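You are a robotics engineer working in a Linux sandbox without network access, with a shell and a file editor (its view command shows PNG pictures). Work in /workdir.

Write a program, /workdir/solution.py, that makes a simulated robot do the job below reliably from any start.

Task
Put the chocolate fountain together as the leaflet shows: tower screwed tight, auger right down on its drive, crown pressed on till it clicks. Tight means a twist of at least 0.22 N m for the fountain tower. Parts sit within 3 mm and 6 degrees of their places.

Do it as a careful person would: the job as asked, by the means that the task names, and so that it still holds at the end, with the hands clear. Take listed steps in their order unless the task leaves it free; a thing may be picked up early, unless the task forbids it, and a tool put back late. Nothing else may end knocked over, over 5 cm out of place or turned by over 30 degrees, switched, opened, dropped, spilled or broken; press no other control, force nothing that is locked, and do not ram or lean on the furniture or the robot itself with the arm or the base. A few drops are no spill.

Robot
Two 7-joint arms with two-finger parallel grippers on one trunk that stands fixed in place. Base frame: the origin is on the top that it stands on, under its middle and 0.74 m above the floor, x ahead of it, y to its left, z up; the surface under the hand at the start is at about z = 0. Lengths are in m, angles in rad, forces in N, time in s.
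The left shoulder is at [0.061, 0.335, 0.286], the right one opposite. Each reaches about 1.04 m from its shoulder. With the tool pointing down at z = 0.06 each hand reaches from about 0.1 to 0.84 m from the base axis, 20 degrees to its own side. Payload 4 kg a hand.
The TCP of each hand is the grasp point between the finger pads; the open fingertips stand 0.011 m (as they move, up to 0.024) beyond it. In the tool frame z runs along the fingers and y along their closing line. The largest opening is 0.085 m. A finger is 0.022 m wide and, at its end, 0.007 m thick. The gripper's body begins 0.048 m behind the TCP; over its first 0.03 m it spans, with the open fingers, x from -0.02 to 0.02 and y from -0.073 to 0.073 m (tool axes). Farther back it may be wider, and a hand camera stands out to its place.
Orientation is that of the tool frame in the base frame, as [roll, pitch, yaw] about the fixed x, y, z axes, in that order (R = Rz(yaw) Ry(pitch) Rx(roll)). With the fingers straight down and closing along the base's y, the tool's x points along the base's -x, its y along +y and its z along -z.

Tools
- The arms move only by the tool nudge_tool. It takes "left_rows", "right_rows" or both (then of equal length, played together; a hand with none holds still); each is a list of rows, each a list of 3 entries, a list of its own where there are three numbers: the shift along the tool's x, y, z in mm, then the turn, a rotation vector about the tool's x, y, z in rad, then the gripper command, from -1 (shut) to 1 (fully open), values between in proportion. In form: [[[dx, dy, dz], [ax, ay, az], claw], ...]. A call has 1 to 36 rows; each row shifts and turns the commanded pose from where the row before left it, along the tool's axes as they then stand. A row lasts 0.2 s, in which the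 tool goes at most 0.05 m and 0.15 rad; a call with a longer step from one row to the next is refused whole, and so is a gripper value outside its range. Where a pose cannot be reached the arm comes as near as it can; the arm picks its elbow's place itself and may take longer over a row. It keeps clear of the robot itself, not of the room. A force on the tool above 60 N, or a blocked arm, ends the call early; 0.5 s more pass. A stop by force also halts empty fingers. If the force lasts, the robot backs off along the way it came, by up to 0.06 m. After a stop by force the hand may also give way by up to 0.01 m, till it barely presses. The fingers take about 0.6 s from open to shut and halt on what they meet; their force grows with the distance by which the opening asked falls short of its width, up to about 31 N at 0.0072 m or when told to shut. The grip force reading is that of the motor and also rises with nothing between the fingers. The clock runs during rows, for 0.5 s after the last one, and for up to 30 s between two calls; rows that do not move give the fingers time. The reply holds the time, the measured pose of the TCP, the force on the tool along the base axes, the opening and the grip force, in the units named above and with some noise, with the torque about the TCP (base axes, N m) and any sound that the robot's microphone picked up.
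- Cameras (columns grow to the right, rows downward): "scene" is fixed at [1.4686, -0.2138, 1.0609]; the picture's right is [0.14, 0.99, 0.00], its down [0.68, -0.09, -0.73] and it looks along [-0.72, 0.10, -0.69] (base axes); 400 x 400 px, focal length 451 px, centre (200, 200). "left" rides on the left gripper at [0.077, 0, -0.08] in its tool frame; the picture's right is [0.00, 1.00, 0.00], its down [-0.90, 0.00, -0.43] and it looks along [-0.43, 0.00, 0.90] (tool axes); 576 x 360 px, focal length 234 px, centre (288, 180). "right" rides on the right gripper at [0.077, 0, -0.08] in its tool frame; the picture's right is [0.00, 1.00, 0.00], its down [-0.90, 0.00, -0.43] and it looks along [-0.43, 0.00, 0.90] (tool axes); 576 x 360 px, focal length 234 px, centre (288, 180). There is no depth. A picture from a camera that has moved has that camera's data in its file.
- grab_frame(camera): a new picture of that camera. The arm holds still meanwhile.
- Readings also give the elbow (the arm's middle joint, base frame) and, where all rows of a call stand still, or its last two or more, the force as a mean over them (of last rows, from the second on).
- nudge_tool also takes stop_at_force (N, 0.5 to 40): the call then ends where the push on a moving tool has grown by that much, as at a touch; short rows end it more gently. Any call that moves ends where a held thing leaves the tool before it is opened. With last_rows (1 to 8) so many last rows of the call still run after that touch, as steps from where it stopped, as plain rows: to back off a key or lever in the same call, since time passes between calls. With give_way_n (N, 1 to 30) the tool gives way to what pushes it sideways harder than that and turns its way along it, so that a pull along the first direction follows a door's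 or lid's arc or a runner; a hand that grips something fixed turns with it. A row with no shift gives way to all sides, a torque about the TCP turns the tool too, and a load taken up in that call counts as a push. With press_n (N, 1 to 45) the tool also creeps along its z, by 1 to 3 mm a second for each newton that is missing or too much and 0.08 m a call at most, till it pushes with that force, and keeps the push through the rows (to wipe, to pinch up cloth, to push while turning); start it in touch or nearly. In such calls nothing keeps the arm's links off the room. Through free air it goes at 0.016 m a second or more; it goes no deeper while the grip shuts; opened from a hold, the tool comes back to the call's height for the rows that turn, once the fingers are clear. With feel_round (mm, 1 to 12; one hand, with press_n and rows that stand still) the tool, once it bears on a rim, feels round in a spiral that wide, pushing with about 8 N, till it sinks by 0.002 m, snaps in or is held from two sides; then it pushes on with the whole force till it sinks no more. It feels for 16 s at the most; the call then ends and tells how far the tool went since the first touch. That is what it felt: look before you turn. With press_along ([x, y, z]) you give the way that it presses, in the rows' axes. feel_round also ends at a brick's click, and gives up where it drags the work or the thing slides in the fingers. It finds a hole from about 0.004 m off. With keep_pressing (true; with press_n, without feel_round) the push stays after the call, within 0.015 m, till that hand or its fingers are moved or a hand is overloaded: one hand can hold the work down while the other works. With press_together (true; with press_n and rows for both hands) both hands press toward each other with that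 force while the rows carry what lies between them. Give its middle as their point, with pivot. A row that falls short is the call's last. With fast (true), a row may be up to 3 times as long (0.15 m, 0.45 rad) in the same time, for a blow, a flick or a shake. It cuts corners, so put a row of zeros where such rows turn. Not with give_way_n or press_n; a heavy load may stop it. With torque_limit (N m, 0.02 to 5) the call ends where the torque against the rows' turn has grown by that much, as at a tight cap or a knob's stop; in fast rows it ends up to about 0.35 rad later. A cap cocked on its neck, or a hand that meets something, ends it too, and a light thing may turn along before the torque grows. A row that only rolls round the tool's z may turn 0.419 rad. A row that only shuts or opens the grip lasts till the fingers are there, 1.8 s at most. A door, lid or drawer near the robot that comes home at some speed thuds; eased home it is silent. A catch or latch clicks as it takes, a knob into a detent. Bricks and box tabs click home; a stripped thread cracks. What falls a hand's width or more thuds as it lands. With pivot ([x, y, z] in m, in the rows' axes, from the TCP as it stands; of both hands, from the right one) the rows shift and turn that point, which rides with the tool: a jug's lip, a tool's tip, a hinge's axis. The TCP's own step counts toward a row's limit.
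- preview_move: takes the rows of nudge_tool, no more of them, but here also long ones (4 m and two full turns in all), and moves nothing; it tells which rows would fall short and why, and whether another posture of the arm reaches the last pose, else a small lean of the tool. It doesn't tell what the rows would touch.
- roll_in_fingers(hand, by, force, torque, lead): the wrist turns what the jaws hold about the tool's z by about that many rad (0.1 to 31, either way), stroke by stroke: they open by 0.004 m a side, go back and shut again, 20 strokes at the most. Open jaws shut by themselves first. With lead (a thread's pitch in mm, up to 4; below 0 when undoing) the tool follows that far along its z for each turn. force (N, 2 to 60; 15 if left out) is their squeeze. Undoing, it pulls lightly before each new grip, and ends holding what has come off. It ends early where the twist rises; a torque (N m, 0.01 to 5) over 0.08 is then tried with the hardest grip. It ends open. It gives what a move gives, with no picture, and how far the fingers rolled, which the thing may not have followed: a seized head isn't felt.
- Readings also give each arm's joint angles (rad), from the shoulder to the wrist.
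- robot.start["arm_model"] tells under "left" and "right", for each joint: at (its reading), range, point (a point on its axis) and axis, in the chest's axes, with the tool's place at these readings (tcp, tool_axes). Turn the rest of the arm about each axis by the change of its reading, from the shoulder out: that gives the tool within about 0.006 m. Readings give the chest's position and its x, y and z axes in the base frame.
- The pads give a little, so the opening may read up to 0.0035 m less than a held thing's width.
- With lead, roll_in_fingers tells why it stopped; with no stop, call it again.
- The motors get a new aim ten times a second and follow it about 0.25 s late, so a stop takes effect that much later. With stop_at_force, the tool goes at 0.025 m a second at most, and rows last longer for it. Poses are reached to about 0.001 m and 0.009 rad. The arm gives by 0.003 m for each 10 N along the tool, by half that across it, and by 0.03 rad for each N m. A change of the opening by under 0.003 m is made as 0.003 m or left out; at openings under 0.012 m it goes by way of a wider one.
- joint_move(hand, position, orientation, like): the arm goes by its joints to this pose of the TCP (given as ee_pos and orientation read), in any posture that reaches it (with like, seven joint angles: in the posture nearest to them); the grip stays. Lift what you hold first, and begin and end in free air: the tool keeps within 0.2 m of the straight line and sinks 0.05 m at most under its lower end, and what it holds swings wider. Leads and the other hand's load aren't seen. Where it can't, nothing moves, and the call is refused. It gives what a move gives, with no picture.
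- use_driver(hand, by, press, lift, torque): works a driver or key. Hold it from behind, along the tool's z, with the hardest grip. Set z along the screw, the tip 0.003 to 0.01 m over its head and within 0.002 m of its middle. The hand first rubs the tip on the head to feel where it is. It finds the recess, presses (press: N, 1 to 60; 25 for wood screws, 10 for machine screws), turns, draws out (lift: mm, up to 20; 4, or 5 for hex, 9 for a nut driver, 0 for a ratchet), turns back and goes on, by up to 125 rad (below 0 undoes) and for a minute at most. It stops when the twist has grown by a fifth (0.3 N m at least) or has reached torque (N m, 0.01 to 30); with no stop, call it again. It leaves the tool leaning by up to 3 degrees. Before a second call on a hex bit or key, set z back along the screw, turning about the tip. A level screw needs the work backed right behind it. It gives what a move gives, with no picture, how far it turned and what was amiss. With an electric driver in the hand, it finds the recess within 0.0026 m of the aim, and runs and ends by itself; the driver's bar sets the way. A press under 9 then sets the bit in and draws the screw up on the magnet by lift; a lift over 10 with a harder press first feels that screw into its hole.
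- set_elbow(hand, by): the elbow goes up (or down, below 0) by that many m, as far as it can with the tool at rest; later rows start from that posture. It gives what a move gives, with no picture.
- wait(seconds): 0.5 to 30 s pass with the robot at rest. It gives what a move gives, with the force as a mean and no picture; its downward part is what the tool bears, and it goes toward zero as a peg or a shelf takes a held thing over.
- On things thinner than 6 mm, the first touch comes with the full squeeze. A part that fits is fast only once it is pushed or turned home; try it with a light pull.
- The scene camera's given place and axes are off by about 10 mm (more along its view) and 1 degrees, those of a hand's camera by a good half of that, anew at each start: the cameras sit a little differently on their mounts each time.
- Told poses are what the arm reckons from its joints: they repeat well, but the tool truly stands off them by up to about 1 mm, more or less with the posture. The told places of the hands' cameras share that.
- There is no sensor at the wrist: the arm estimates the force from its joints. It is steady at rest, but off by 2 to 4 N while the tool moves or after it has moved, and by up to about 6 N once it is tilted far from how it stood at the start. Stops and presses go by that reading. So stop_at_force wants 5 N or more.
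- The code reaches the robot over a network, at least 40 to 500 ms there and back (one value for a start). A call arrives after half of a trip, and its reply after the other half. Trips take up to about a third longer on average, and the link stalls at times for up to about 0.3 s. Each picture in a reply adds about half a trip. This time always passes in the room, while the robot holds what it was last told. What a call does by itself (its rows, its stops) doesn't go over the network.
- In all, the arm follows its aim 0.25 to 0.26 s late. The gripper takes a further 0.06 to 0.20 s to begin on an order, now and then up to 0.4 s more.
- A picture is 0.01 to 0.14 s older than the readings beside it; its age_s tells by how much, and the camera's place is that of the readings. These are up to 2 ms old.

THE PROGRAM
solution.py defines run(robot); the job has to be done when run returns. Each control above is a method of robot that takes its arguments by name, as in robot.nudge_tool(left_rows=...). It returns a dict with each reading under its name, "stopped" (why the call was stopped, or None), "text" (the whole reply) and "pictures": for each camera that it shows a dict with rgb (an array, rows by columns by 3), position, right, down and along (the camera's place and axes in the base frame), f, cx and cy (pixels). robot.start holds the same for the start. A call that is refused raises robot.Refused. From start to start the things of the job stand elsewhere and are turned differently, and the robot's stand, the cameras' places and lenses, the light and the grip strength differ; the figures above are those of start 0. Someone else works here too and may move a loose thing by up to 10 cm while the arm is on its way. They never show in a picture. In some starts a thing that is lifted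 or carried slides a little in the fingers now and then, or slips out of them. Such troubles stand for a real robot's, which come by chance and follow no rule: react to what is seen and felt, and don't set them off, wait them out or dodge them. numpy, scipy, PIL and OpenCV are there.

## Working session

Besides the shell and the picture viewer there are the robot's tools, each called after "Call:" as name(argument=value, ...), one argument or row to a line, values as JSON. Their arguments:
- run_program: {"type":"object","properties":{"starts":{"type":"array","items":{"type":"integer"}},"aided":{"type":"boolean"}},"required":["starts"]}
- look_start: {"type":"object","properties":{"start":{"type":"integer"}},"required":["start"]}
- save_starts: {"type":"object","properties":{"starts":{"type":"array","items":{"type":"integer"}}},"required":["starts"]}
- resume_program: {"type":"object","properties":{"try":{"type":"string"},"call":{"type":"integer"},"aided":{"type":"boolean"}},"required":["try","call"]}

Start 0 reads:
clock: 0.0
left_ee_pos: [0.4058, 0.2154, 0.362]
left_orientation: [-3.141, 0.0, 3.141]
left_contact_force: [0.0, 0.0, 0.0]
left_torque: [0.0, 0.0, 0.0]
left_opening: 0.0851
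left_finger_force: 0.0
left_joint angles: [0.138, 0.131, -0.208, 1.543, 0.026, 1.471, 2.794]
left_elbow: [0.1139, 0.328, 0.703]
right_ee_pos: [0.4408, -0.1308, 0.319]
right_orientation: [3.141, 0.0, -3.141]
right_contact_force: [0.0, 0.0, 0.0]
right_torque: [0.0, 0.0, 0.0]
right_opening: 0.0851
right_finger_force: 0.1
right_joint angles: [-0.005, 0.374, -0.709, 1.452, 0.244, 1.405, 2.431]
right_elbow: [0.2099, -0.3381, 0.6789]
chest position: [-0.0002, -0.0001, 0.2858]
chest axes: [[1.0, 0.0, 0.0], [0.0, 1.0, 0.0], [0.0, 0.0, 1.0]]
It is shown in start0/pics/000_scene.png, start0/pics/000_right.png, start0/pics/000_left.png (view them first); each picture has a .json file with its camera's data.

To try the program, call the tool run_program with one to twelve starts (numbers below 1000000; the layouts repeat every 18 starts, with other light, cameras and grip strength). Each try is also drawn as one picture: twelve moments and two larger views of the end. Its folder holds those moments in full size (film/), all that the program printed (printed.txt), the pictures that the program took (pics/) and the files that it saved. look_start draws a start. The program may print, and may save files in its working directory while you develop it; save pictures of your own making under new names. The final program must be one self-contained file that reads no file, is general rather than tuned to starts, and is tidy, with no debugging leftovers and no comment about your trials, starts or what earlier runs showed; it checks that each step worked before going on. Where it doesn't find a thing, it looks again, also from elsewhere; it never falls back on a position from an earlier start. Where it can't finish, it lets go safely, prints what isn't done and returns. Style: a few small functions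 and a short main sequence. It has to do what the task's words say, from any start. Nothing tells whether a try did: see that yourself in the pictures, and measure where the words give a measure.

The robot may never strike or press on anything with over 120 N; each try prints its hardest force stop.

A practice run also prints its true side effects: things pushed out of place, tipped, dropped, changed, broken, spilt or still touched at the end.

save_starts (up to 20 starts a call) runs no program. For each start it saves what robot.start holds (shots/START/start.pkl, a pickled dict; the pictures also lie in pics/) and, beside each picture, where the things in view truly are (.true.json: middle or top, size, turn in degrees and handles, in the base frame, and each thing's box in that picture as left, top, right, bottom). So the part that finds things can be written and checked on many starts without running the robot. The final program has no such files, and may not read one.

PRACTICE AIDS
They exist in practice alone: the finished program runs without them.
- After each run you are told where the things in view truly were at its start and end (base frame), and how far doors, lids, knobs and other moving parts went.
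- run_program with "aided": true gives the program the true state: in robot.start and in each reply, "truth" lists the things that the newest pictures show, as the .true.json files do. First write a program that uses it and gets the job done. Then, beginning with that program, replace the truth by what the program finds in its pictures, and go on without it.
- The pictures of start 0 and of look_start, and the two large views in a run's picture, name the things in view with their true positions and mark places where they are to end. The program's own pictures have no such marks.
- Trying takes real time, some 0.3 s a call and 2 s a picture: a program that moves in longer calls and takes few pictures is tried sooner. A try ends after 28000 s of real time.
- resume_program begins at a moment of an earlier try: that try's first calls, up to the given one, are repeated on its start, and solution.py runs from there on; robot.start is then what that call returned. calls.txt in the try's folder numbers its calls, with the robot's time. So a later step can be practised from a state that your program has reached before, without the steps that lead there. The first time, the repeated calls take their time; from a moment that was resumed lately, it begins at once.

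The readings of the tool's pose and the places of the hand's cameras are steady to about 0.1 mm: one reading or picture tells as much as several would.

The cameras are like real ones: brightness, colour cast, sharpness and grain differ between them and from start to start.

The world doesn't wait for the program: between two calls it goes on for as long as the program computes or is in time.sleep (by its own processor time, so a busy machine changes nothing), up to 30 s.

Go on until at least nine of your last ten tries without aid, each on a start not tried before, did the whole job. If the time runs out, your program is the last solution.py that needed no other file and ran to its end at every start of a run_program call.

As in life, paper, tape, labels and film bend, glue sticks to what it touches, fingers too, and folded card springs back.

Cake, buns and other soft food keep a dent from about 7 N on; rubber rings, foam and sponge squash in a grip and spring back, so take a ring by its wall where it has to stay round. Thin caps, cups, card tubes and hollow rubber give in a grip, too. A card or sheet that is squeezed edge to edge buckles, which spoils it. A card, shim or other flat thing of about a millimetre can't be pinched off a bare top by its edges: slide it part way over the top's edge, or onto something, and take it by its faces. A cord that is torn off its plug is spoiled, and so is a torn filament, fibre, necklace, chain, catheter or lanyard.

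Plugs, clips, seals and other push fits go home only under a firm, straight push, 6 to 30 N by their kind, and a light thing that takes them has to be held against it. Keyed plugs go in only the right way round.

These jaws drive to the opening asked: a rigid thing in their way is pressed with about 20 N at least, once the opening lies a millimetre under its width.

```bash
cd /workdir; ls -laR . | head -50; cat start0/pics/*.json; nproc; free -g; python3 -c "import sys, numpy, scipy, cv2; print(sys.version, numpy.__version__, scipy.__version__, cv2.__version__)"; pip list 2>/dev/null
```

```text
.:
total 16
drwxr-xr-x  4 agent agent 4096 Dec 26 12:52 .
drwxr-xr-x 22 root  root  4096 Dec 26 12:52 ..
drwxr-xr-x  2 agent agent 4096 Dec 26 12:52 pics
drwxr-xr-x  3 agent agent 4096 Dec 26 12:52 start0

./pics:
total 8
drwxr-xr-x 2 agent agent 4096 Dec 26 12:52 .
drwxr-xr-x 4 agent agent 4096 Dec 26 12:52 ..

./start0:
total 12
drwxr-xr-x 3 agent agent 4096 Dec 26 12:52 .
drwxr-xr-x 4 agent agent 4096 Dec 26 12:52 ..
drwxr-xr-x 2 agent agent 4096 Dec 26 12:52 pics

./start0/pics:
total 864
drwxr-xr-x 2 agent agent   4096 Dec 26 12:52 .
drwxr-xr-x 3 agent agent   4096 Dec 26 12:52 ..
-rw-r--r-- 1 agent agent    196 Jan  1  1970 000_left.json
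-rw-r--r-- 1 agent agent 313842 Jan  1  1970 000_left.png
-rw-r--r-- 1 agent agent    194 Jan  1  1970 000_right.json
-rw-r--r-- 1 agent agent 261596 Jan  1  1970 000_right.png
-rw-r--r-- 1 agent agent    197 Jan  1  1970 000_scene.json
-rw-r--r-- 1 agent agent 286120 Jan  1  1970 000_scene.png
{"position": [0.3296, 0.2156, 0.4424], "right": [-0.0003, 1.0, 0.0012], "down": [0.9029, -0.0003, 0.4299], "along": [0.4299, 0.0012, -0.9029], "f": 234.0, "cx": 288.0, "cy": 180.0, "age_s": 0.027}{"position": [0.3638, -0.13, 0.3991], "right": [0.0004, 1.0, 0.0003], "down": [0.9026, -0.0005, 0.4304], "along": [0.4304, 0.0001, -0.9026], "f": 234.0, "cx": 288.0, "cy": 180.0, "age_s": 0.044}{"position": [1.4686, -0.2138, 1.0609], "right": [0.136, 0.9907, 0.0], "down": [0.6819, -0.0936, -0.7255], "along": [-0.7187, 0.0987, -0.6882], "f": 450.7, "cx": 200.0, "cy": 200.0, "age_s": 0.076}2
               total        used        free      shared  buff/cache   available
Mem:               3           0           3           0           0           3
Swap:              0           0           0
3.13.15 (main, Aug  5 2026, 12:25:43) [GCC 15.3.0] 2.3.5 1.16.1 4.12.0
```

View /workdir/start0/pics/000_scene.png

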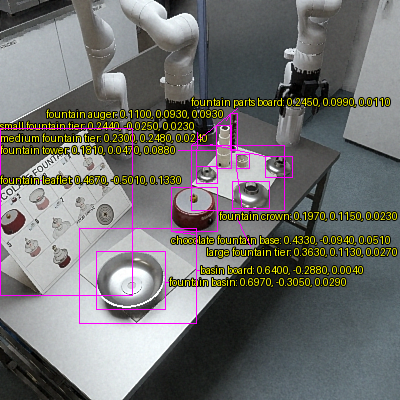

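View /workdir/start0/pics/000_right.png

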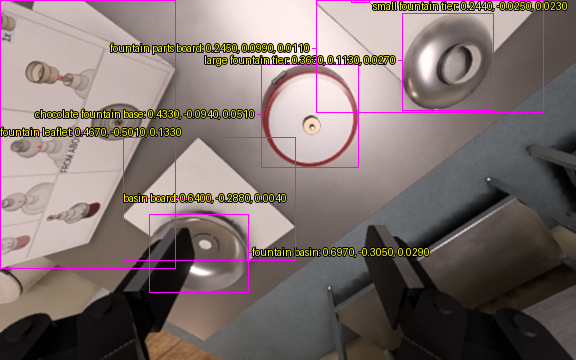

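View /workdir/start0/pics/000_left.png

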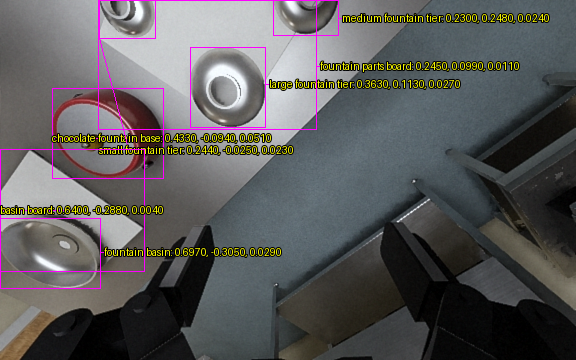

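Call:
save_starts(
  starts=[0,1,2,3,4,5,6,7,8,9,10,11,12,13,14,15,16,17],
)

```text
shots/0: start.pkl, pics/000_scene.true.json, pics/000_right.true.json, pics/000_left.true.json
shots/1: start.pkl, pics/000_scene.true.json, pics/000_right.true.json, pics/000_left.true.json
shots/2: start.pkl, pics/000_scene.true.json, pics/000_right.true.json, pics/000_left.true.json
shots/3: start.pkl, pics/000_scene.true.json, pics/000_right.true.json, pics/000_left.true.json
shots/4: start.pkl, pics/000_scene.true.json, pics/000_right.true.json, pics/000_left.true.json
shots/5: start.pkl, pics/000_scene.true.json, pics/000_right.true.json, pics/000_left.true.json
shots/6: start.pkl, pics/000_scene.true.json, pics/000_right.true.json, pics/000_left.true.json
shots/7: start.pkl, pics/000_scene.true.json, pics/000_right.true.json, pics/000_left.true.json
shots/8: start.pkl, pics/000_scene.true.json, pics/000_right.true.json, pics/000_left.true.json
shots/9: start.pkl, pics/000_scene.true.json, pics/000_right.true.json, pics/000_left.true.json
shots/10: start.pkl, pics/000_scene.true.json, pics/000_right.true.json, pics/000_left.true.json
shots/11: start.pkl, pics/000_scene.true.json, pics/000_right.true.json, pics/000_left.true.json
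shots/12: start.pkl, pics/000_scene.true.json, pics/000_right.true.json, pics/000_left.true.json
shots/13: start.pkl, pics/000_scene.true.json, pics/000_right.true.json, pics/000_left.true.json
shots/14: start.pkl, pics/000_scene.true.json, pics/000_right.true.json, pics/000_left.true.json
shots/15: start.pkl, pics/000_scene.true.json, pics/000_right.true.json, pics/000_left.true.json
shots/16: start.pkl, pics/000_scene.true.json, pics/000_right.true.json, pics/000_left.true.json
shots/17: start.pkl, pics/000_scene.true.json, pics/000_right.true.json, pics/000_left.true.json
```

```bash
cd /workdir; ls shots/0 shots/0/pics; cat shots/0/pics/000_scene.true.json; echo; python3 -c "
import pickle
s=pickle.load(open('shots/0/start.pkl','rb'))
for k,v in s.items():
    if k=='pictures':
        for c,p in v.items(): print(c,{a:(b if a!='rgb' else b.shape) for a,b in p.items()})
    else: print(k,':',v)
"
```

```text
shots/0:
pics
start.pkl

shots/0/pics:
000_left.json
000_left.png
000_left.true.json
000_right.json
000_right.png
000_right.true.json
000_scene.json
000_scene.png
000_scene.true.json
{"time_s": 0.0, "things": [{"name": "chocolate fountain base", "centre": [0.433, -0.094, 0.051], "size": [0.15, 0.15, 0.101], "yaw": 127.0, "tilt": 0, "foot_top_z": [0.0, 0.101], "box": [171, 187, 217, 231]}, {"name": "fountain basin", "centre": [0.697, -0.305, 0.029], "size": [0.188, 0.183, 0.041], "yaw": 166.0, "tilt": 0, "foot_top_z": [0.008, 0.049], "box": [96, 251, 165, 309]}, {"name": "fountain auger", "centre": [0.11, 0.093, 0.093], "size": [0.021, 0.021, 0.17], "yaw": 143.0, "tilt": 0, "foot_top_z": [0.008, 0.178], "box": [230, 113, 237, 150]}, {"name": "large fountain tier", "centre": [0.363, 0.113, 0.027], "size": [0.13, 0.124, 0.037], "yaw": 163.0, "tilt": 0, "foot_top_z":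 [0.008, 0.045], "box": [232, 181, 269, 208]}, {"name": "medium fountain tier", "centre": [0.23, 0.248, 0.024], "size": [0.103, 0.098, 0.033], "yaw": -90.0, "tilt": 8, "foot_top_z": [-0.001, 0.049], "box": [265, 156, 292, 177]}, {"name": "small fountain tier", "centre": [0.244, -0.025, 0.023], "size": [0.079, 0.075, 0.029], "yaw": 71.0, "tilt": 0, "foot_top_z": [0.008, 0.037], "box": [196, 166, 217, 183]}, {"name": "fountain tower", "centre": [0.181, 0.047, 0.088], "size": [0.053, 0.053, 0.16], "yaw": 143.0, "tilt": 0, "foot_top_z": [0.008, 0.168], "box": [216, 125, 231, 168]}, {"name": "fountain crown", "centre": [0.197, 0.115, 0.023], "size": [0.049, 0.046, 0.03], "yaw": 143.0, "tilt": 0, "foot_top_z": [0.008, 0.038], "box": [236, 154, 249, 168]}, {"name": "basin board", "centre": [0.64, -0.288, 0.004], "size": [0.24, 0.25, 0.008], "yaw": 131.0, "tilt": 0, "foot_top_z": [0.0, 0.008], "box": [79, 228, 196, 323]}, {"name": "fountain parts board", "centre": [0.245, 0.099, 0.011], "size": [0.28, 0.25, 0.022], "yaw": 143.0, "tilt": 0, "foot_top_z": [0.0, 0.022], "box": [191, 145, 284, 210]}, {"name": "fountain leaflet", "centre": [0.467, -0.501, 0.133], "size": [0.42, 0.193, 0.265], "yaw": 142.0, "tilt": 0, "foot_top_z": [0.0, 0.265], "box": [0, 128, 132, 295]}]}
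stopped : None
text : clock: 0.0
left_ee_pos: [0.4058, 0.2154, 0.362]
left_orientation: [-3.141, 0.0, 3.141]
left_contact_force: [0.0, 0.0, 0.0]
left_torque: [0.0, 0.0, 0.0]
left_opening: 0.0851
left_finger_force: 0.0
left_joint angles: [0.138, 0.131, -0.208, 1.543, 0.026, 1.471, 2.794]
left_elbow: [0.1139, 0.328, 0.703]
right_ee_pos: [0.4408, -0.1308, 0.319]
right_orientation: [3.141, 0.0, -3.141]
right_contact_force: [0.0, 0.0, 0.0]
right_torque: [0.0, 0.0, 0.0]
right_opening: 0.0851
right_finger_force: 0.1
right_joint angles: [-0.005, 0.374, -0.709, 1.452, 0.244, 1.405, 2.431]
right_elbow: [0.2099, -0.3381, 0.6789]
chest position: [-0.0002, -0.0001, 0.2858]
chest axes: [[1.0, 0.0, 0.0], [0.0, 1.0, 0.0], [0.0, 0.0, 1.0]]
clock : 0.0
left_ee_pos : [0.4058, 0.2154, 0.362]
left_orientation : [-3.141, 0.0, 3.141]
left_contact_force : [0.0, 0.0, 0.0]
left_torque : [0.0, 0.0, 0.0]
left_opening : 0.0851
left_finger_force : 0.0
left_joint angles : [0.138, 0.131, -0.208, 1.543, 0.026, 1.471, 2.794]
left_elbow : [0.1139, 0.328, 0.703]
right_ee_pos : [0.4408, -0.1308, 0.319]
right_orientation : [3.141, 0.0, -3.141]
right_contact_force : [0.0, 0.0, 0.0]
right_torque : [0.0, 0.0, 0.0]
right_opening : 0.0851
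right_finger_force : 0.1
right_joint angles : [-0.005, 0.374, -0.709, 1.452, 0.244, 1.405, 2.431]
right_elbow : [0.2099, -0.3381, 0.6789]
chest position : [-0.0002, -0.0001, 0.2858]
chest axes : [[1.0, 0.0, 0.0], [0.0, 1.0, 0.0], [0.0, 0.0, 1.0]]
scene {'position': array([ 1.4686, -0.2138,  1.0609]), 'right': array([0.136 , 0.9907, 0.    ]), 'down': array([ 0.6819, -0.0936, -0.7255]), 'along': array([-0.7187,  0.0987, -0.6882]), 'f': 450.7, 'cx': 200.0, 'cy': 200.0, 'age_s': 0.076, 'rgb': (400, 400, 3)}
right {'position': array([ 0.3638, -0.13  ,  0.3991]), 'right': array([4.e-04, 1.e+00, 3.e-04]), 'down': array([ 9.026e-01, -5.000e-04,  4.304e-01]), 'along': array([ 4.304e-01,  1.000e-04, -9.026e-01]), 'f': 234.0, 'cx': 288.0, 'cy': 180.0, 'age_s': 0.044, 'rgb': (360, 576, 3)}
left {'position': array([0.3296, 0.2156, 0.4424]), 'right': array([-3.0e-04,  1.0e+00,  1.2e-03]), 'down': array([ 9.029e-01, -3.000e-04,  4.299e-01]), 'along': array([ 0.4299,  0.0012, -0.9029]), 'f': 234.0, 'cx': 288.0, 'cy': 180.0, 'age_s': 0.027, 'rgb': (360, 576, 3)}
arm_model : {'left': {'at': [0.13771, 0.13125, -0.20769, 1.54287, 0.02705, 1.47044, 2.79462], 'range': [[-3.05433, 3.05433], [-2.19911, 2.19911], [-3.05433, 3.05433], [0.03491, 2.53073], [-3.05433, 3.05433], [-2.04204, 2.04204], [-3.05433, 3.05433]], 'point': [[0.06, 0.33, -0.1283], [0.0607, 0.3353, 0.0], [0.0889, 0.3379, 0.2086], [0.114, 0.3281, 0.4173], [0.3069, 0.2516, 0.3966], [0.406, 0.2157, 0.386], [0.4059, 0.2155, 0.2185]], 'axis': [[0.0, 0.0, -1.0], [0.1373, 0.9905, 0.0], [0.1297, -0.018, 0.9914], [0.337, 0.9411, -0.027], [0.9358, -0.3379, -0.1003], [0.3396, 0.9406, -0.0001], [-0.0003, 0.0, -1.0]], 'slides': [False, False, False, False, False, False, False], 'tcp': [0.4059, 0.2155, 0.0765], 'tool_axes': [[-1.0, -0.0005, 0.0003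], [-0.0005, 1.0, 0.0], [-0.0003, 0.0, -1.0]]}, 'right': {'at': [-0.00541, 0.3742, -0.70948, 1.45176, 0.244, 1.40569, 2.43194], 'range': [[-3.05433, 3.05433], [-2.19911, 2.19911], [-3.05433, 3.05433], [0.03491, 2.53073], [-3.05433, 3.05433], [-2.04204, 2.04204], [-3.05433, 3.05433]], 'point': [[0.06, -0.33, -0.1283], [0.06, -0.3354, 0.0], [0.1368, -0.3422, 0.1959], [0.2099, -0.3377, 0.3932], [0.362, -0.1989, 0.3603], [0.4411, -0.1307, 0.3429], [0.441, -0.1306, 0.1754]], 'axis': [[0.0, 0.0, 1.0], [0.0054, 1.0, 0.0], [-0.3655, 0.002, -0.9308], [-0.6022, 0.762, 0.2381], [-0.7481, -0.6428, 0.1649], [-0.6517, 0.7585, -0.0001], [0.0003, 0.0004, 1.0]], 'slides': [False, False, False, False, False, False, False], 'tcp': [0.4409, -0.1307, 0.0334], 'tool_axes': [[-1.0, -0.0001, 0.0003], [-0.0001, 1.0, -0.0004], [-0.0003, -0.0004, -1.0]]}}
```

```bash
cd /workdir; mkdir -p v; python3 -c "
from PIL import Image
for part in range(2):
    W=Image.new('RGB',(1800,1800))
    for i in range(9):
        im=Image.open(f'shots/{part*9+i}/pics/000_scene.png').resize((600,600),Image.LANCZOS)
        W.paste(im,((i%3)*600,(i//3)*600))
    W.save(f'v/scenes{part}.png')
"
```

```text
(no output)
```

View /workdir/v/scenes0.png

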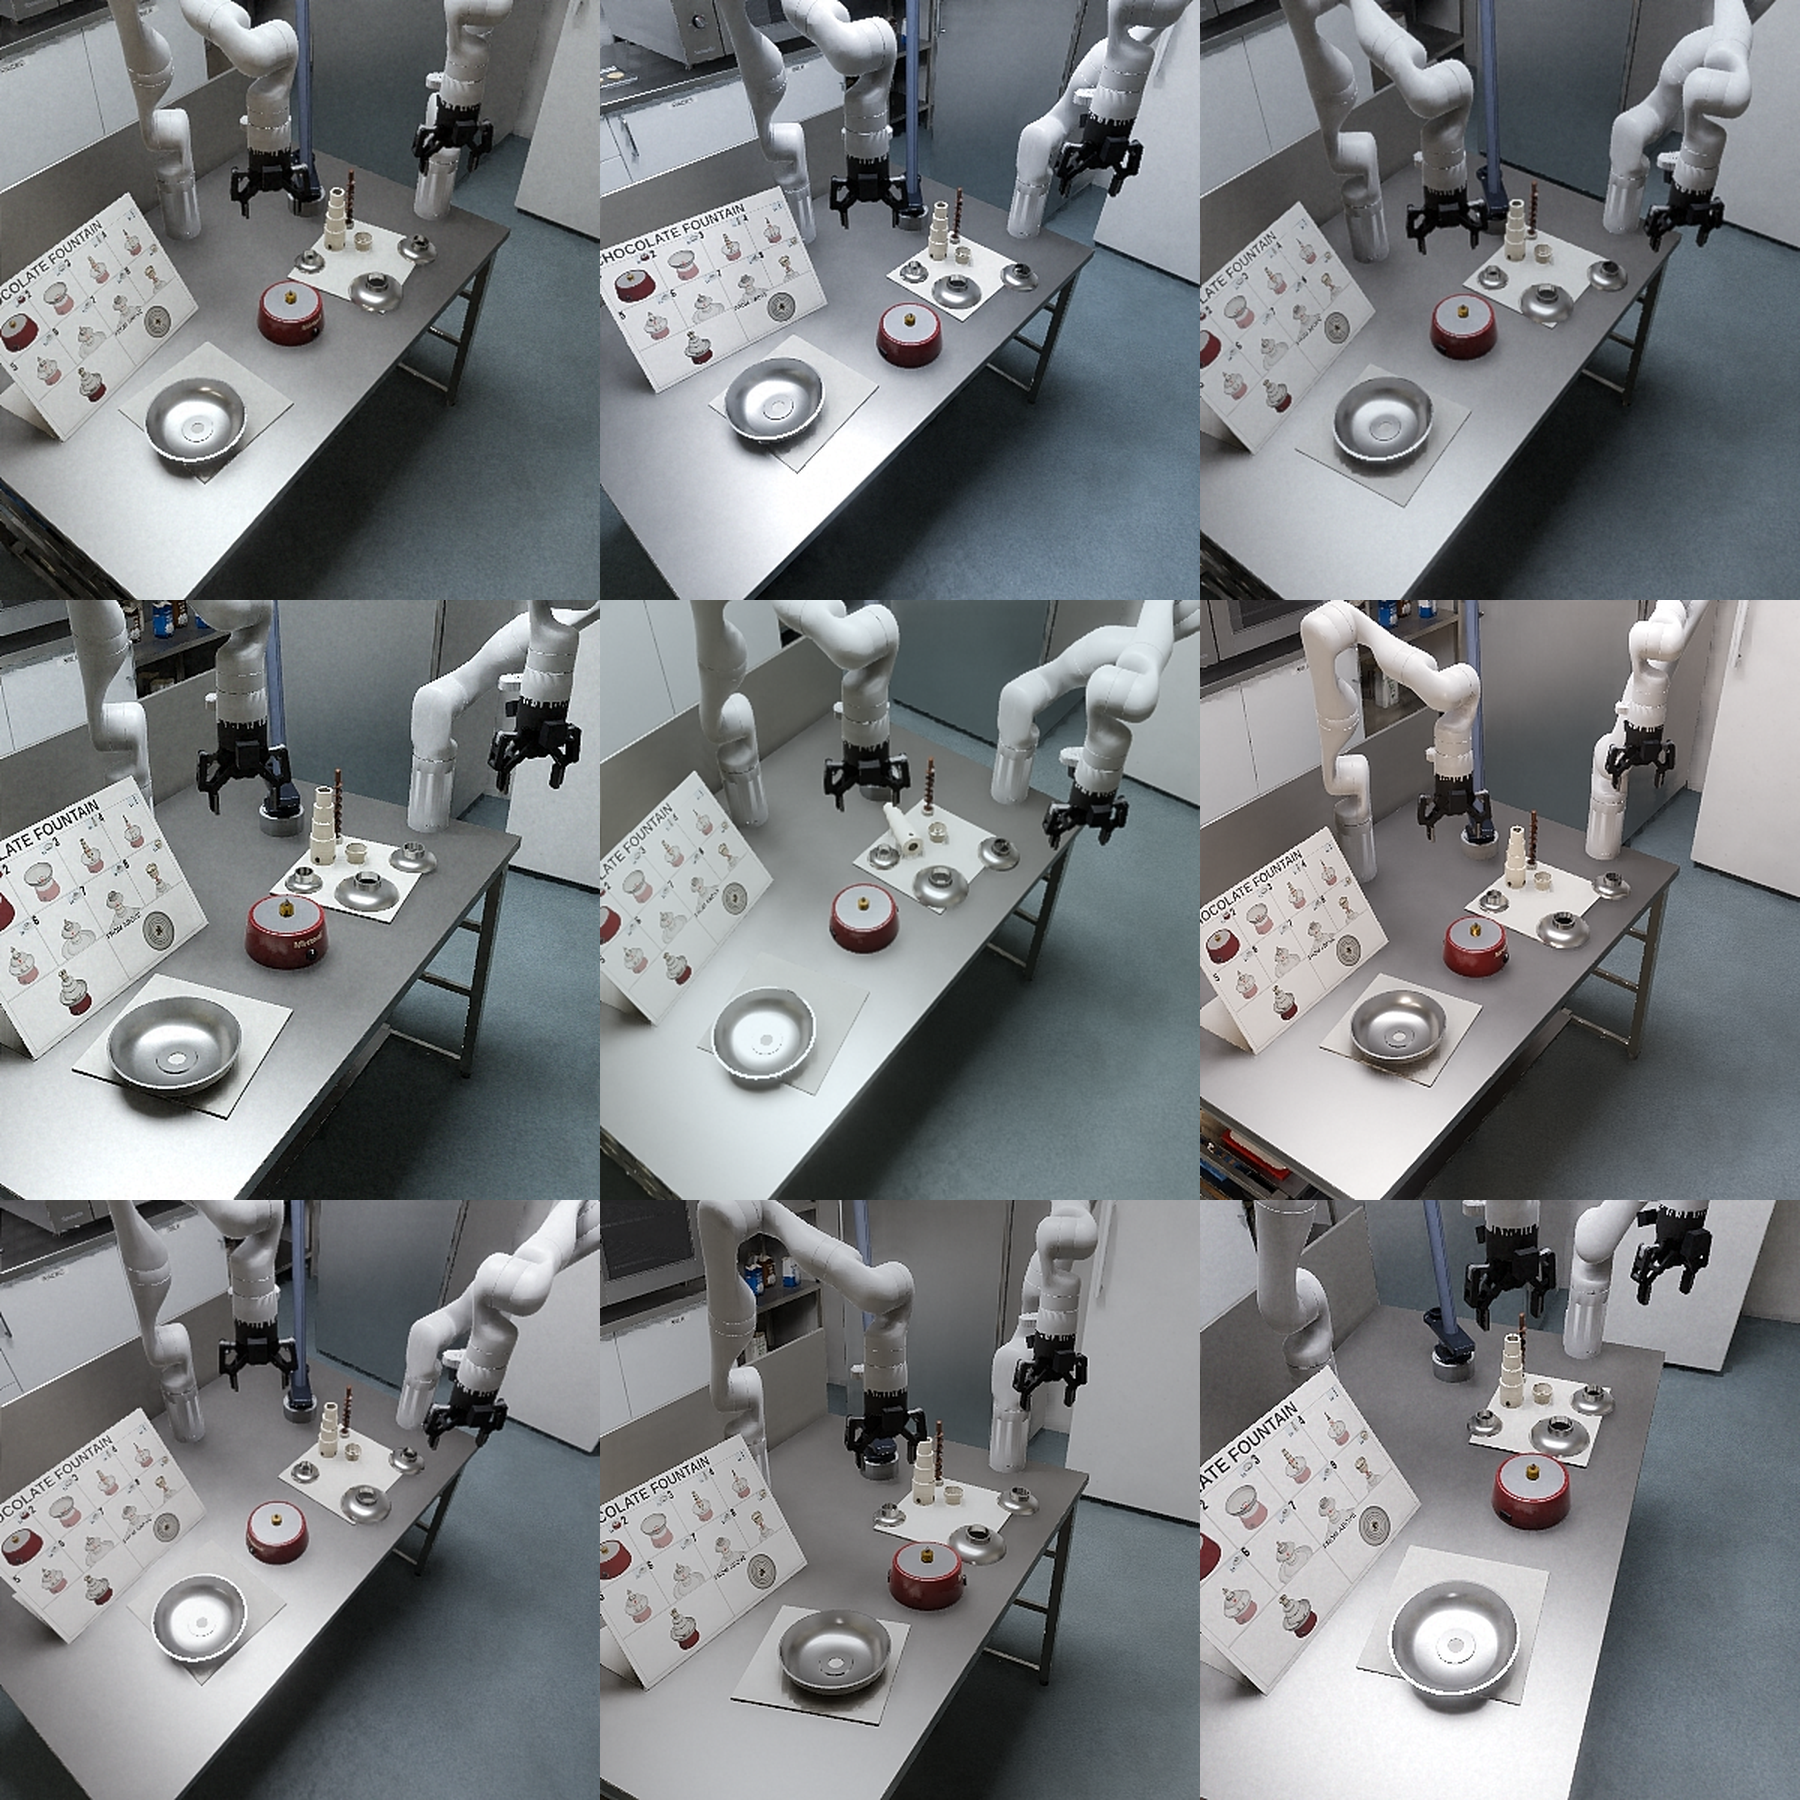

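View /workdir/v/scenes1.png

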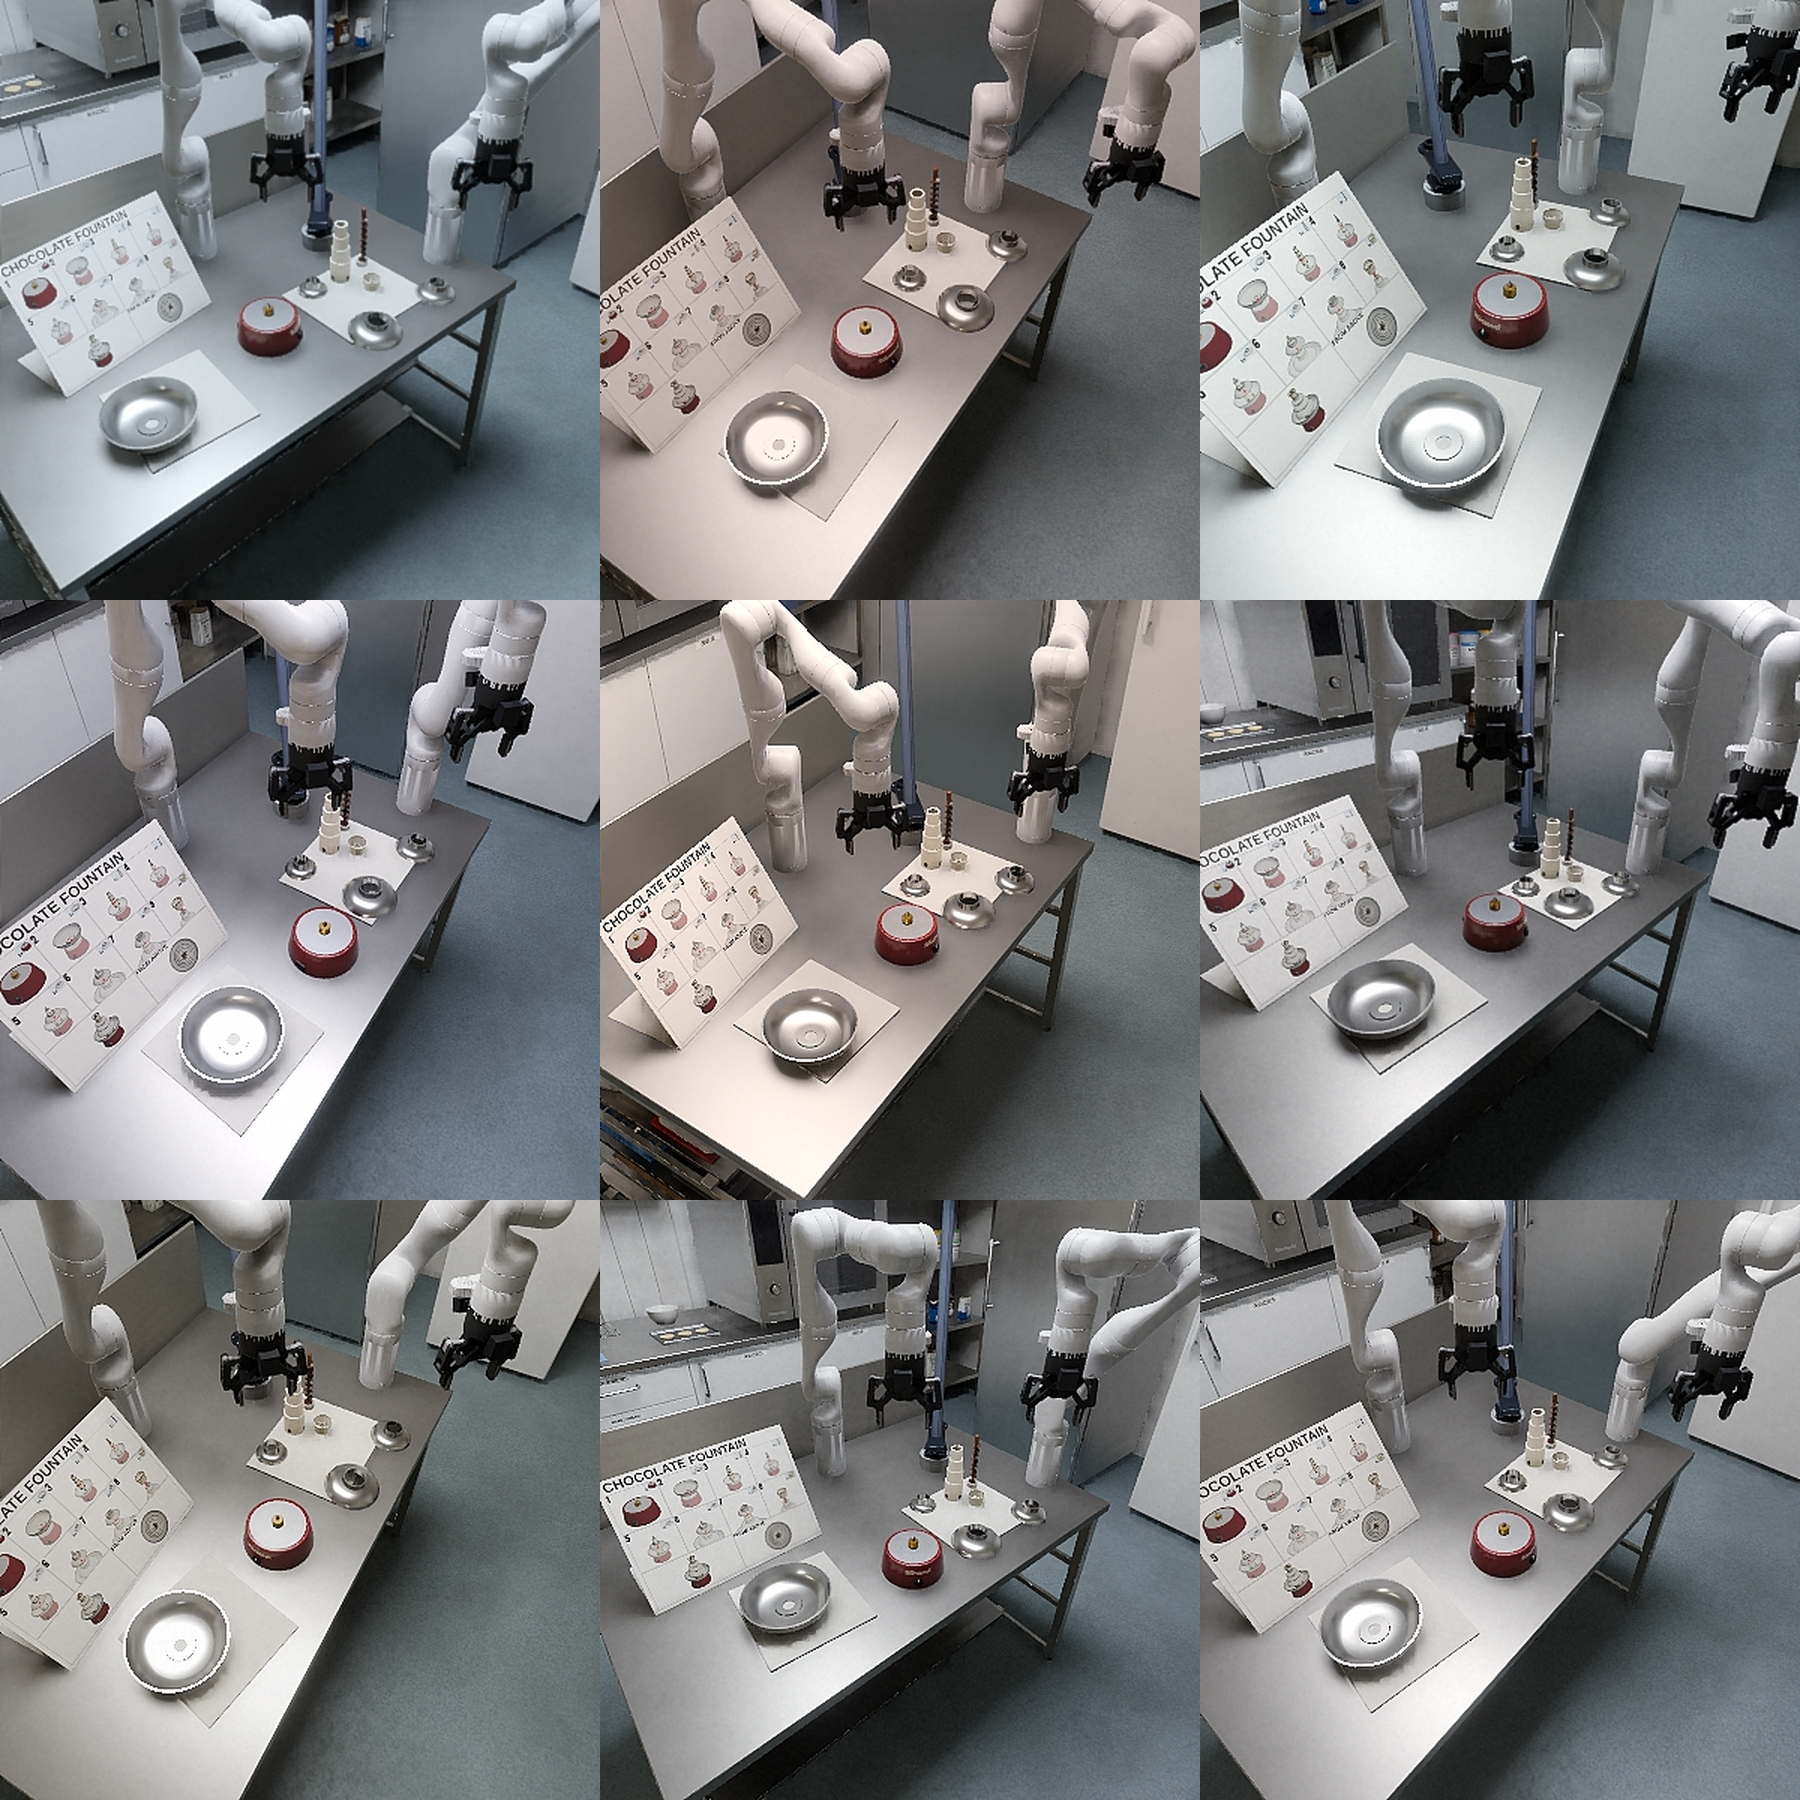

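```bash
cd /workdir; python3 -c "
import json,pickle,numpy as np
for i in range(18):
    T={}
    for c in ['scene','left','right']:
        for t in json.load(open(f'shots/{i}/pics/000_{c}.true.json'))['things']: T[t['name']]=t
    s=pickle.load(open(f'shots/{i}/start.pkl','rb'))
    print('---',i,s['left_ee_pos'],s['right_ee_pos'],s['chest position'], s['scene']['position'])
    for n,t in T.items(): print('  ',n.replace('fountain ',''),t['centre'],t['size'],int(t['yaw']),t['tilt'],t['foot_top_z'])
" > v/truth.txt; head -48 v/truth.txt; grep -e --- v/truth.txt
```

```text
Traceback (most recent call last):
  File "<string>", line 8, in <module>
    print('---',i,s['left_ee_pos'],s['right_ee_pos'],s['chest position'], s['scene']['position'])
                                                                          ~^^^^^^^^^
KeyError: 'scene'
```

```bash
cd /workdir; python3 -c "
import json,pickle,numpy as np
from collections import defaultdict
D=defaultdict(list)
for i in range(18):
    T={}
    for c in ['scene','left','right']:
        for t in json.load(open(f'shots/{i}/pics/000_{c}.true.json'))['things']: T[t['name']]=t
    s=pickle.load(open(f'shots/{i}/start.pkl','rb'))
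    print(i,s['left_ee_pos'],s['right_ee_pos'],s['chest position'], s['pictures']['scene']['position'],s['pictures']['scene']['f'],s['pictures']['left']['f'],s['pictures']['right']['f'])
    for n,t in T.items(): D[n].append((i,t))
for n in D:
    print(n, D[n][0][1]['size'], set(tuple(t['size']) for i,t in D[n]))
    print('  ','; '.join('%d:%d,%d,%d y%d t%d'%(i,*[round(1000*v) for v in t['centre']],t['yaw'],t['tilt']) for i,t in D[n]))
"
```

```text
0 [0.4058, 0.2154, 0.362] [0.4408, -0.1308, 0.319] [-0.0002, -0.0001, 0.2858] [ 1.4686 -0.2138  1.0609] 450.7 234.0 234.0
1 [0.458, 0.293, 0.3614] [0.4445, -0.1177, 0.2968] [-0.0, 0.0, 0.2857] [ 1.2312 -0.1105  0.8261] 320.8 234.0 234.0
2 [0.4717, 0.2708, 0.2786] [0.4274, -0.1695, 0.3007] [-0.0002, 0.0002, 0.2857] [ 1.3804 -0.2641  1.103 ] 443.7 234.0 234.0
3 [0.5043, 0.3029, 0.2967] [0.4335, -0.1556, 0.2776] [-0.0002, 0.0, 0.2858] [ 1.5708 -0.3412  0.823 ] 526.0 234.0 234.0
4 [0.5185, 0.3078, 0.2857] [0.4538, -0.0739, 0.3665] [-0.0001, -0.0001, 0.2859] [ 1.3711 -0.1624  1.179 ] 466.0 234.0 234.0
5 [0.3659, 0.2792, 0.3738] [0.4404, -0.1306, 0.3335] [0.0001, 0.0001, 0.2859] [ 1.8617 -0.3291  1.2273] 549.5 234.0 234.0
6 [0.4782, 0.2585, 0.3067] [0.3585, -0.1156, 0.3774] [-0.0002, -0.0002, 0.2858] [ 1.1271 -0.1124  0.933 ] 321.4 234.0 234.0
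7 [0.3914, 0.2412, 0.3223] [0.4479, -0.1057, 0.2751] [-0.0001, -0.0, 0.2857] [ 1.5644 -0.4124  0.8656] 473.1 234.0 234.0
8 [0.3861, 0.2505, 0.3157] [0.3725, -0.0519, 0.3381] [-0.0002, -0.0, 0.2857] [ 1.1197 -0.4606  0.797 ] 388.3 234.0 234.0
9 [0.4201, 0.3451, 0.3536] [0.3724, -0.0495, 0.3415] [-0.0002, 0.0, 0.286] [1.5619 0.0743 0.9719] 432.4 234.0 234.0
10 [0.4071, 0.4684, 0.2914] [0.3757, -0.0147, 0.2975] [-0.0, -0.0001, 0.2857] [ 1.303  -0.1509  1.191 ] 464.7 234.0 234.0
11 [0.4062, 0.4773, 0.3073] [0.375, -0.026, 0.3581] [-0.0001, -0.0001, 0.2858] [ 1.1759 -0.3248  0.7439] 380.1 234.0 234.0
12 [0.3656, 0.2786, 0.3766] [0.3747, -0.039, 0.3139] [0.0001, -0.0001, 0.2857] [ 1.1017 -0.2085  0.9331] 349.7 234.0 234.0
13 [0.4221, 0.1825, 0.3323] [0.4259, -0.1741, 0.2887] [0.0001, -0.0001, 0.286] [ 1.7759 -0.3995  1.2809] 549.5 234.0 234.0
14 [0.4563, 0.3721, 0.2712] [0.3644, -0.0909, 0.3524] [-0.0001, -0.0001, 0.2859] [ 1.2683 -0.0981  0.6508] 320.5 234.0 234.0
15 [0.4443, 0.3124, 0.3275] [0.3732, -0.0502, 0.3225] [-0.0001, 0.0001, 0.2859] [ 1.0416 -0.1923  0.9505] 342.4 234.0 234.0
16 [0.3902, 0.2429, 0.3588] [0.4549, -0.0655, 0.3679] [-0.0, -0.0, 0.2857] [1.3147 0.0038 0.779 ] 309.4 234.0 234.0
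17 [0.4319, 0.3298, 0.3141] [0.3622, -0.1006, 0.3429] [-0.0, 0.0003, 0.2858] [ 1.1919 -0.1308  0.8419] 325.8 234.0 234.0
chocolate fountain base [0.15, 0.15, 0.101] {(0.15, 0.15, 0.101)}
   0:433,-94,51 y127 t0; 1:502,-40,51 y-145 t0; 2:389,-141,51 y-139 t0; 3:455,-93,51 y112 t0; 4:446,-87,51 y-161 t0; 5:444,-88,51 y143 t0; 6:464,-98,51 y36 t0; 7:496,-38,51 y156 t0; 8:470,-53,51 y-159 t0; 9:421,-98,51 y164 t0; 10:456,-39,51 y126 t0; 11:460,-22,51 y28 t0; 12:478,-29,51 y-145 t0; 13:427,-99,51 y136 t0; 14:375,-93,51 y158 t0; 15:487,-66,51 y38 t0; 16:494,-39,51 y104 t0; 17:488,-58,51 y142 t0
fountain basin [0.188, 0.183, 0.041] {(0.188, 0.183, 0.041)}
   0:697,-305,29 y166 t0; 1:664,-313,29 y33 t0; 2:606,-329,29 y141 t0; 3:702,-314,29 y-32 t0; 4:697,-301,29 y4 t0; 5:670,-283,29 y-117 t0; 6:668,-268,29 y52 t0; 7:657,-257,29 y146 t0; 8:686,-307,29 y-92 t0; 9:704,-304,29 y-118 t0; 10:643,-240,29 y-138 t0; 11:673,-220,29 y102 t0; 12:644,-245,29 y130 t0; 13:664,-348,29 y53 t0; 14:617,-298,29 y55 t0; 15:658,-305,29 y-69 t0; 16:643,-299,29 y-47 t0; 17:667,-327,29 y-48 t0
fountain auger [0.021, 0.021, 0.17] {(0.021, 0.021, 0.17)}
   0:110,93,93 y143 t0; 1:117,117,93 y135 t0; 2:81,81,93 y135 t0; 3:109,97,93 y142 t0; 4:113,108,93 y135 t0; 5:117,117,93 y135 t0; 6:117,117,93 y135 t0; 7:117,117,93 y135 t0; 8:117,117,93 y135 t0; 9:117,117,93 y135 t0; 10:117,187,93 y135 t0; 11:117,179,93 y136 t0; 12:117,117,93 y135 t0; 13:81,81,93 y135 t0; 14:46,117,93 y135 t0; 15:117,117,93 y135 t0; 16:123,115,93 y135 t0; 17:114,110,93 y136 t0
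large fountain tier [0.13, 0.124, 0.037] {(0.13, 0.124, 0.037)}
   0:363,113,27 y163 t0; 1:336,91,27 y135 t0; 2:325,62,27 y-34 t0; 3:329,97,27 y142 t0; 4:357,94,27 y43 t0; 5:389,132,27 y-175 t0; 6:377,131,27 y-117 t0; 7:393,111,25 y134 t6; 8:336,91,27 y135 t0; 9:395,146,26 y51 t7; 10:393,194,26 y176 t6; 11:387,197,27 y166 t0; 12:358,110,27 y127 t0; 13:344,68,27 y152 t0; 14:265,91,27 y135 t0; 15:398,136,26 y2 t7; 16:384,116,27 y-140 t0; 17:377,110,27 y107 t0
medium fountain tier [0.103, 0.098, 0.033] {(0.103, 0.098, 0.033)}
   0:230,248,24 y-90 t8; 1:288,265,23 y-102 t7; 2:260,232,22 y17 t6; 3:227,230,25 y124 t0; 4:277,251,24 y-58 t8; 5:236,300,21 y-58 t5; 6:235,273,22 y-6 t6; 7:255,272,22 y-152 t6; 8:266,221,25 y135 t0; 9:235,299,21 y55 t5; 10:230,340,22 y64 t6; 11:218,333,22 y7 t7; 12:230,273,22 y130 t6; 13:258,214,23 y-61 t8; 14:173,241,25 y47 t0; 15:275,284,21 y9 t6; 16:246,270,22 y-12 t6; 17:185,265,22 y56 t7
small fountain tier [0.079, 0.075, 0.029] {(0.079, 0.075, 0.029)}
   0:244,-25,23 y71 t0; 1:258,-11,23 y135 t0; 2:223,-46,23 y135 t0; 3:264,-13,23 y142 t0; 4:254,-20,23 y135 t0; 5:258,-11,23 y135 t0; 6:258,-11,23 y135 t0; 7:233,-40,23 y-164 t0; 8:230,-30,23 y14 t0; 9:238,-8,23 y141 t0; 10:286,92,23 y-49 t0; 11:261,55,23 y136 t0; 12:237,-25,23 y48 t0; 13:234,-37,23 y159 t0; 14:187,-11,23 y135 t0; 15:245,-16,23 y-85 t0; 16:240,-27,23 y-163 t0; 17:259,-14,23 y136 t0
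fountain tower [0.053, 0.053, 0.16] {(0.053, 0.053, 0.16)}
   0:181,47,88 y143 t0; 1:180,60,88 y135 t0; 2:145,25,88 y135 t0; 3:178,48,88 y142 t0; 4:179,31,32 y-168 t95; 5:180,60,88 y135 t0; 6:180,60,88 y135 t0; 7:180,60,88 y135 t0; 8:180,60,88 y135 t0; 9:180,60,88 y135 t0; 10:180,131,88 y135 t0; 11:182,124,88 y136 t0; 12:180,60,88 y135 t0; 13:145,25,88 y135 t0; 14:110,60,88 y135 t0; 15:180,60,88 y135 t0; 16:187,58,88 y135 t0; 17:179,55,88 y136 t0
fountain crown [0.049, 0.046, 0.03] {(0.049, 0.046, 0.03)}
   0:197,115,23 y143 t0; 1:206,125,23 y135 t0; 2:170,90,23 y135 t0; 3:196,115,23 y142 t0; 4:203,116,23 y135 t0; 5:206,125,23 y135 t0; 6:206,125,23 y135 t0; 7:206,125,23 y135 t0; 8:206,125,23 y135 t0; 9:221,139,23 y11 t0; 10:206,196,23 y135 t0; 11:206,190,23 y136 t0; 12:206,125,23 y135 t0; 13:170,90,23 y135 t0; 14:135,125,23 y135 t0; 15:206,125,23 y135 t0; 16:213,123,23 y135 t0; 17:203,121,23 y136 t0
basin board [0.24, 0.25, 0.008] {(0.24, 0.25, 0.008)}
   0:640,-288,4 y131 t0; 1:632,-283,4 y141 t0; 2:606,-329,4 y141 t0; 3:656,-294,4 y145 t0; 5:636,-272,4 y145 t0; 7:639,-270,4 y151 t0; 10:632,-182,4 y136 t0; 13:609,-327,4 y132 t0
fountain parts board [0.28, 0.25, 0.022] {(0.28, 0.25, 0.022)}
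   0:245,99,11 y143 t0; 1:251,103,11 y135 t0; 2:216,67,11 y135 t0; 3:244,98,11 y142 t0; 4:248,93,11 y135 t0; 5:251,103,11 y135 t0; 6:251,103,11 y135 t0; 7:251,103,11 y135 t0; 8:251,103,11 y135 t0; 9:251,103,11 y135 t0; 10:251,173,11 y135 t0; 11:252,168,11 y136 t0; 12:251,103,11 y135 t0; 13:216,67,11 y135 t0; 14:180,103,11 y135 t0; 15:251,103,11 y135 t0; 16:258,100,11 y135 t0; 17:249,99,11 y136 t0
fountain leaflet [0.42, 0.193, 0.265] {(0.42, 0.193, 0.265)}
   0:467,-501,133 y142 t0; 1:411,-458,133 y127 t0; 2:394,-530,133 y144 t0; 3:434,-435,133 y135 t0; 5:446,-491,133 y137 t0; 7:415,-472,133 y131 t0; 10:399,-380,133 y132 t0; 11:438,-375,133 y132 t0; 13:421,-544,133 y140 t0
```

```bash
cd /workdir; mkdir -p dev; cat > dev/lib0.py <<'EOF'
import numpy as np, pickle, time, os
from scipy.spatial.transform import Rotation as Rot
from PIL import Image
CAM_P=np.array([0.077,0,-0.08])
CAM_R=np.array([[0,1,0],[-0.9029,0,-0.4299],[-0.4299,0,0.9029]]).T
def unit(v): v=np.array(v,float); return v/np.linalg.norm(v)
def down(yaw_deg):
    "fingers down; camera side (tool x) points at yaw_deg"
    a=np.radians(yaw_deg); x=np.array([np.cos(a),np.sin(a),0]); z=np.array([0,0,-1.])
    return np.column_stack([x,np.cross(z,x),z])
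def cam_pose(c,target,dn):
    a=unit(np.array(target)-c); d=unit(np.array(dn)-a*np.dot(a,dn)); r=np.cross(d,a)
    R=np.column_stack([r,d,a])@CAM_R.T
    return np.array(c)-R@CAM_P,R
class Bot:
    def __init__(s,robot):
        s.r=robot; s.last=robot.start; s.claw={'left':1.,'right':1.}; s.n=0
        for h in ('left','right'):
            if s.last[h+'_opening']<0.08: s.claw[h]=-1
    def pose(s,h):
        return np.array(s.last[h+'_ee_pos']),Rot.from_euler('xyz',s.last[h+'_orientation']).as_matrix()
    def call(s,name,**k):
        t=time.time(); o=getattr(s.r,name)(**k); s.dt=time.time()-t
        if 'left_ee_pos' in o: s.last=o
        return o
    def rows(s,h,p,R=None,step=0.04,turn=0.13,claw=None):
        p0,R0=s.pose(h); R=R0 if R is None else R
        rv=Rot.from_matrix(R0.T@R).as_rotvec(); d=np.array(p)-p0
        n=max(1,int(np.ceil(max(np.linalg.norm(d)/step,np.linalg.norm(rv)/turn))))
        if claw is not None: s.claw[h]=claw
        out=[]
        for i in range(n):
            Ri=R0@Rot.from_rotvec(rv*i/n).as_matrix()
            out.append([(Ri.T@d/n*1000).tolist(),(rv/n).tolist(),s.claw[h]])
        return out
    def move(s,h,p,R=None,step=0.04,turn=0.13,claw=None,**k):
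        rows=s.rows(h,p,R,step,turn,claw)
        for i in range(0,len(rows),36):
            o=s.call('nudge_tool',**{h+'_rows':rows[i:i+36]},**k)
            if o['stopped']: break
        s.show(h,'move',p)
        return o
    def jmove(s,h,p,R,**k):
        try:
            o=s.call('joint_move',hand=h,position=list(map(float,p)),orientation=Rot.from_matrix(R).as_euler('xyz').tolist(),**k)
        except s.r.Refused as e:
            print('refused',e); return None
        s.show(h,'jmove',p); return o
    def grip(s,h,w,n=1):
        s.claw[h]=float(np.clip(w/0.085*2-1,-1,1))
        o=s.call('nudge_tool',**{h+'_rows':[[[0,0,0],[0,0,0],s.claw[h]]]*n}); s.show(h,'grip'); return o
    def show(s,h,tag,p=None):
        o=s.last; q=np.array(o[h+'_ee_pos'])
        print('%s %s t=%.1f (%.1fs) p=%s%s F=%s T=%s op=%.4f ff=%.1f %s %s'%(tag,h[0],o['clock'],s.dt,np.round(q*1000,1).tolist(),'' if p is None else ' err=%s'%np.round((q-p)*1000,1).tolist(),o[h+'_contact_force'],o[h+'_torque'],o[h+'_opening'],o[h+'_finger_force'],o['stopped'] or '',[ (k,v) for k,v in o.items() if 'sound' in k or 'heard' in k] or ''))
    def snap(s,cam,name):
        o=s.r.grab_frame(camera=cam); p=o['pictures'][cam]
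        Image.fromarray(p['rgb']).save(name+'.png')
        pickle.dump({'pic':dict(p),'truth':o.get('truth'),'state':{k:v for k,v in s.last.items() if k not in('pictures','text','truth','arm_model')}},open(name+'.pkl','wb'))
        return o
def truth(o):
    t=o['truth']
    if isinstance(t,dict): t=t.get('things',t)
    return {x['name'].replace('fountain ','').replace('chocolate ',''):x for x in t}
EOF
cat > dev/e1.py <<'EOF'
def run(robot):
    b=Bot(robot)
    print(os.getcwd(), os.listdir('.'))
    print(str(robot.start['truth'])[:600])
    T=truth(robot.start)
    L=T['leaflet']; c=np.array(L['centre']); a=np.radians(L['yaw']-90)
    n=np.array([np.cos(a),np.sin(a),0]); u=np.array([-np.sin(a),np.cos(a),0])
    face=c+n*0.048
    nn=unit(n*0.265+np.array([0,0,0.096])); up=np.cross(nn,u); up*=np.sign(up[2])
    o=b.move('right',b.pose('right')[0]+[0,0,0.03]); print(o['text']); print(o.keys(), o['pictures'].keys())
    for k,(du,dv,dist) in enumerate([(0,0.02,0.26),(-0.1,0.06,0.17),(0.1,0.06,0.17),(-0.1,-0.01,0.19),(0.1,-0.01,0.19)]):
        t=face+u*du+up*dv
        p,R=cam_pose(t+unit(nn+[0,0,0.25])*dist,t-up*0.02,[0,0,1.])
        o=b.jmove('right',p,R)
        if o: 
            o=b.snap('right','leaf%d'%k)
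    print(o['text']); print(o.keys())
EOF
cat dev/lib0.py dev/e1.py > solution.py
```

```text
(no output)
```

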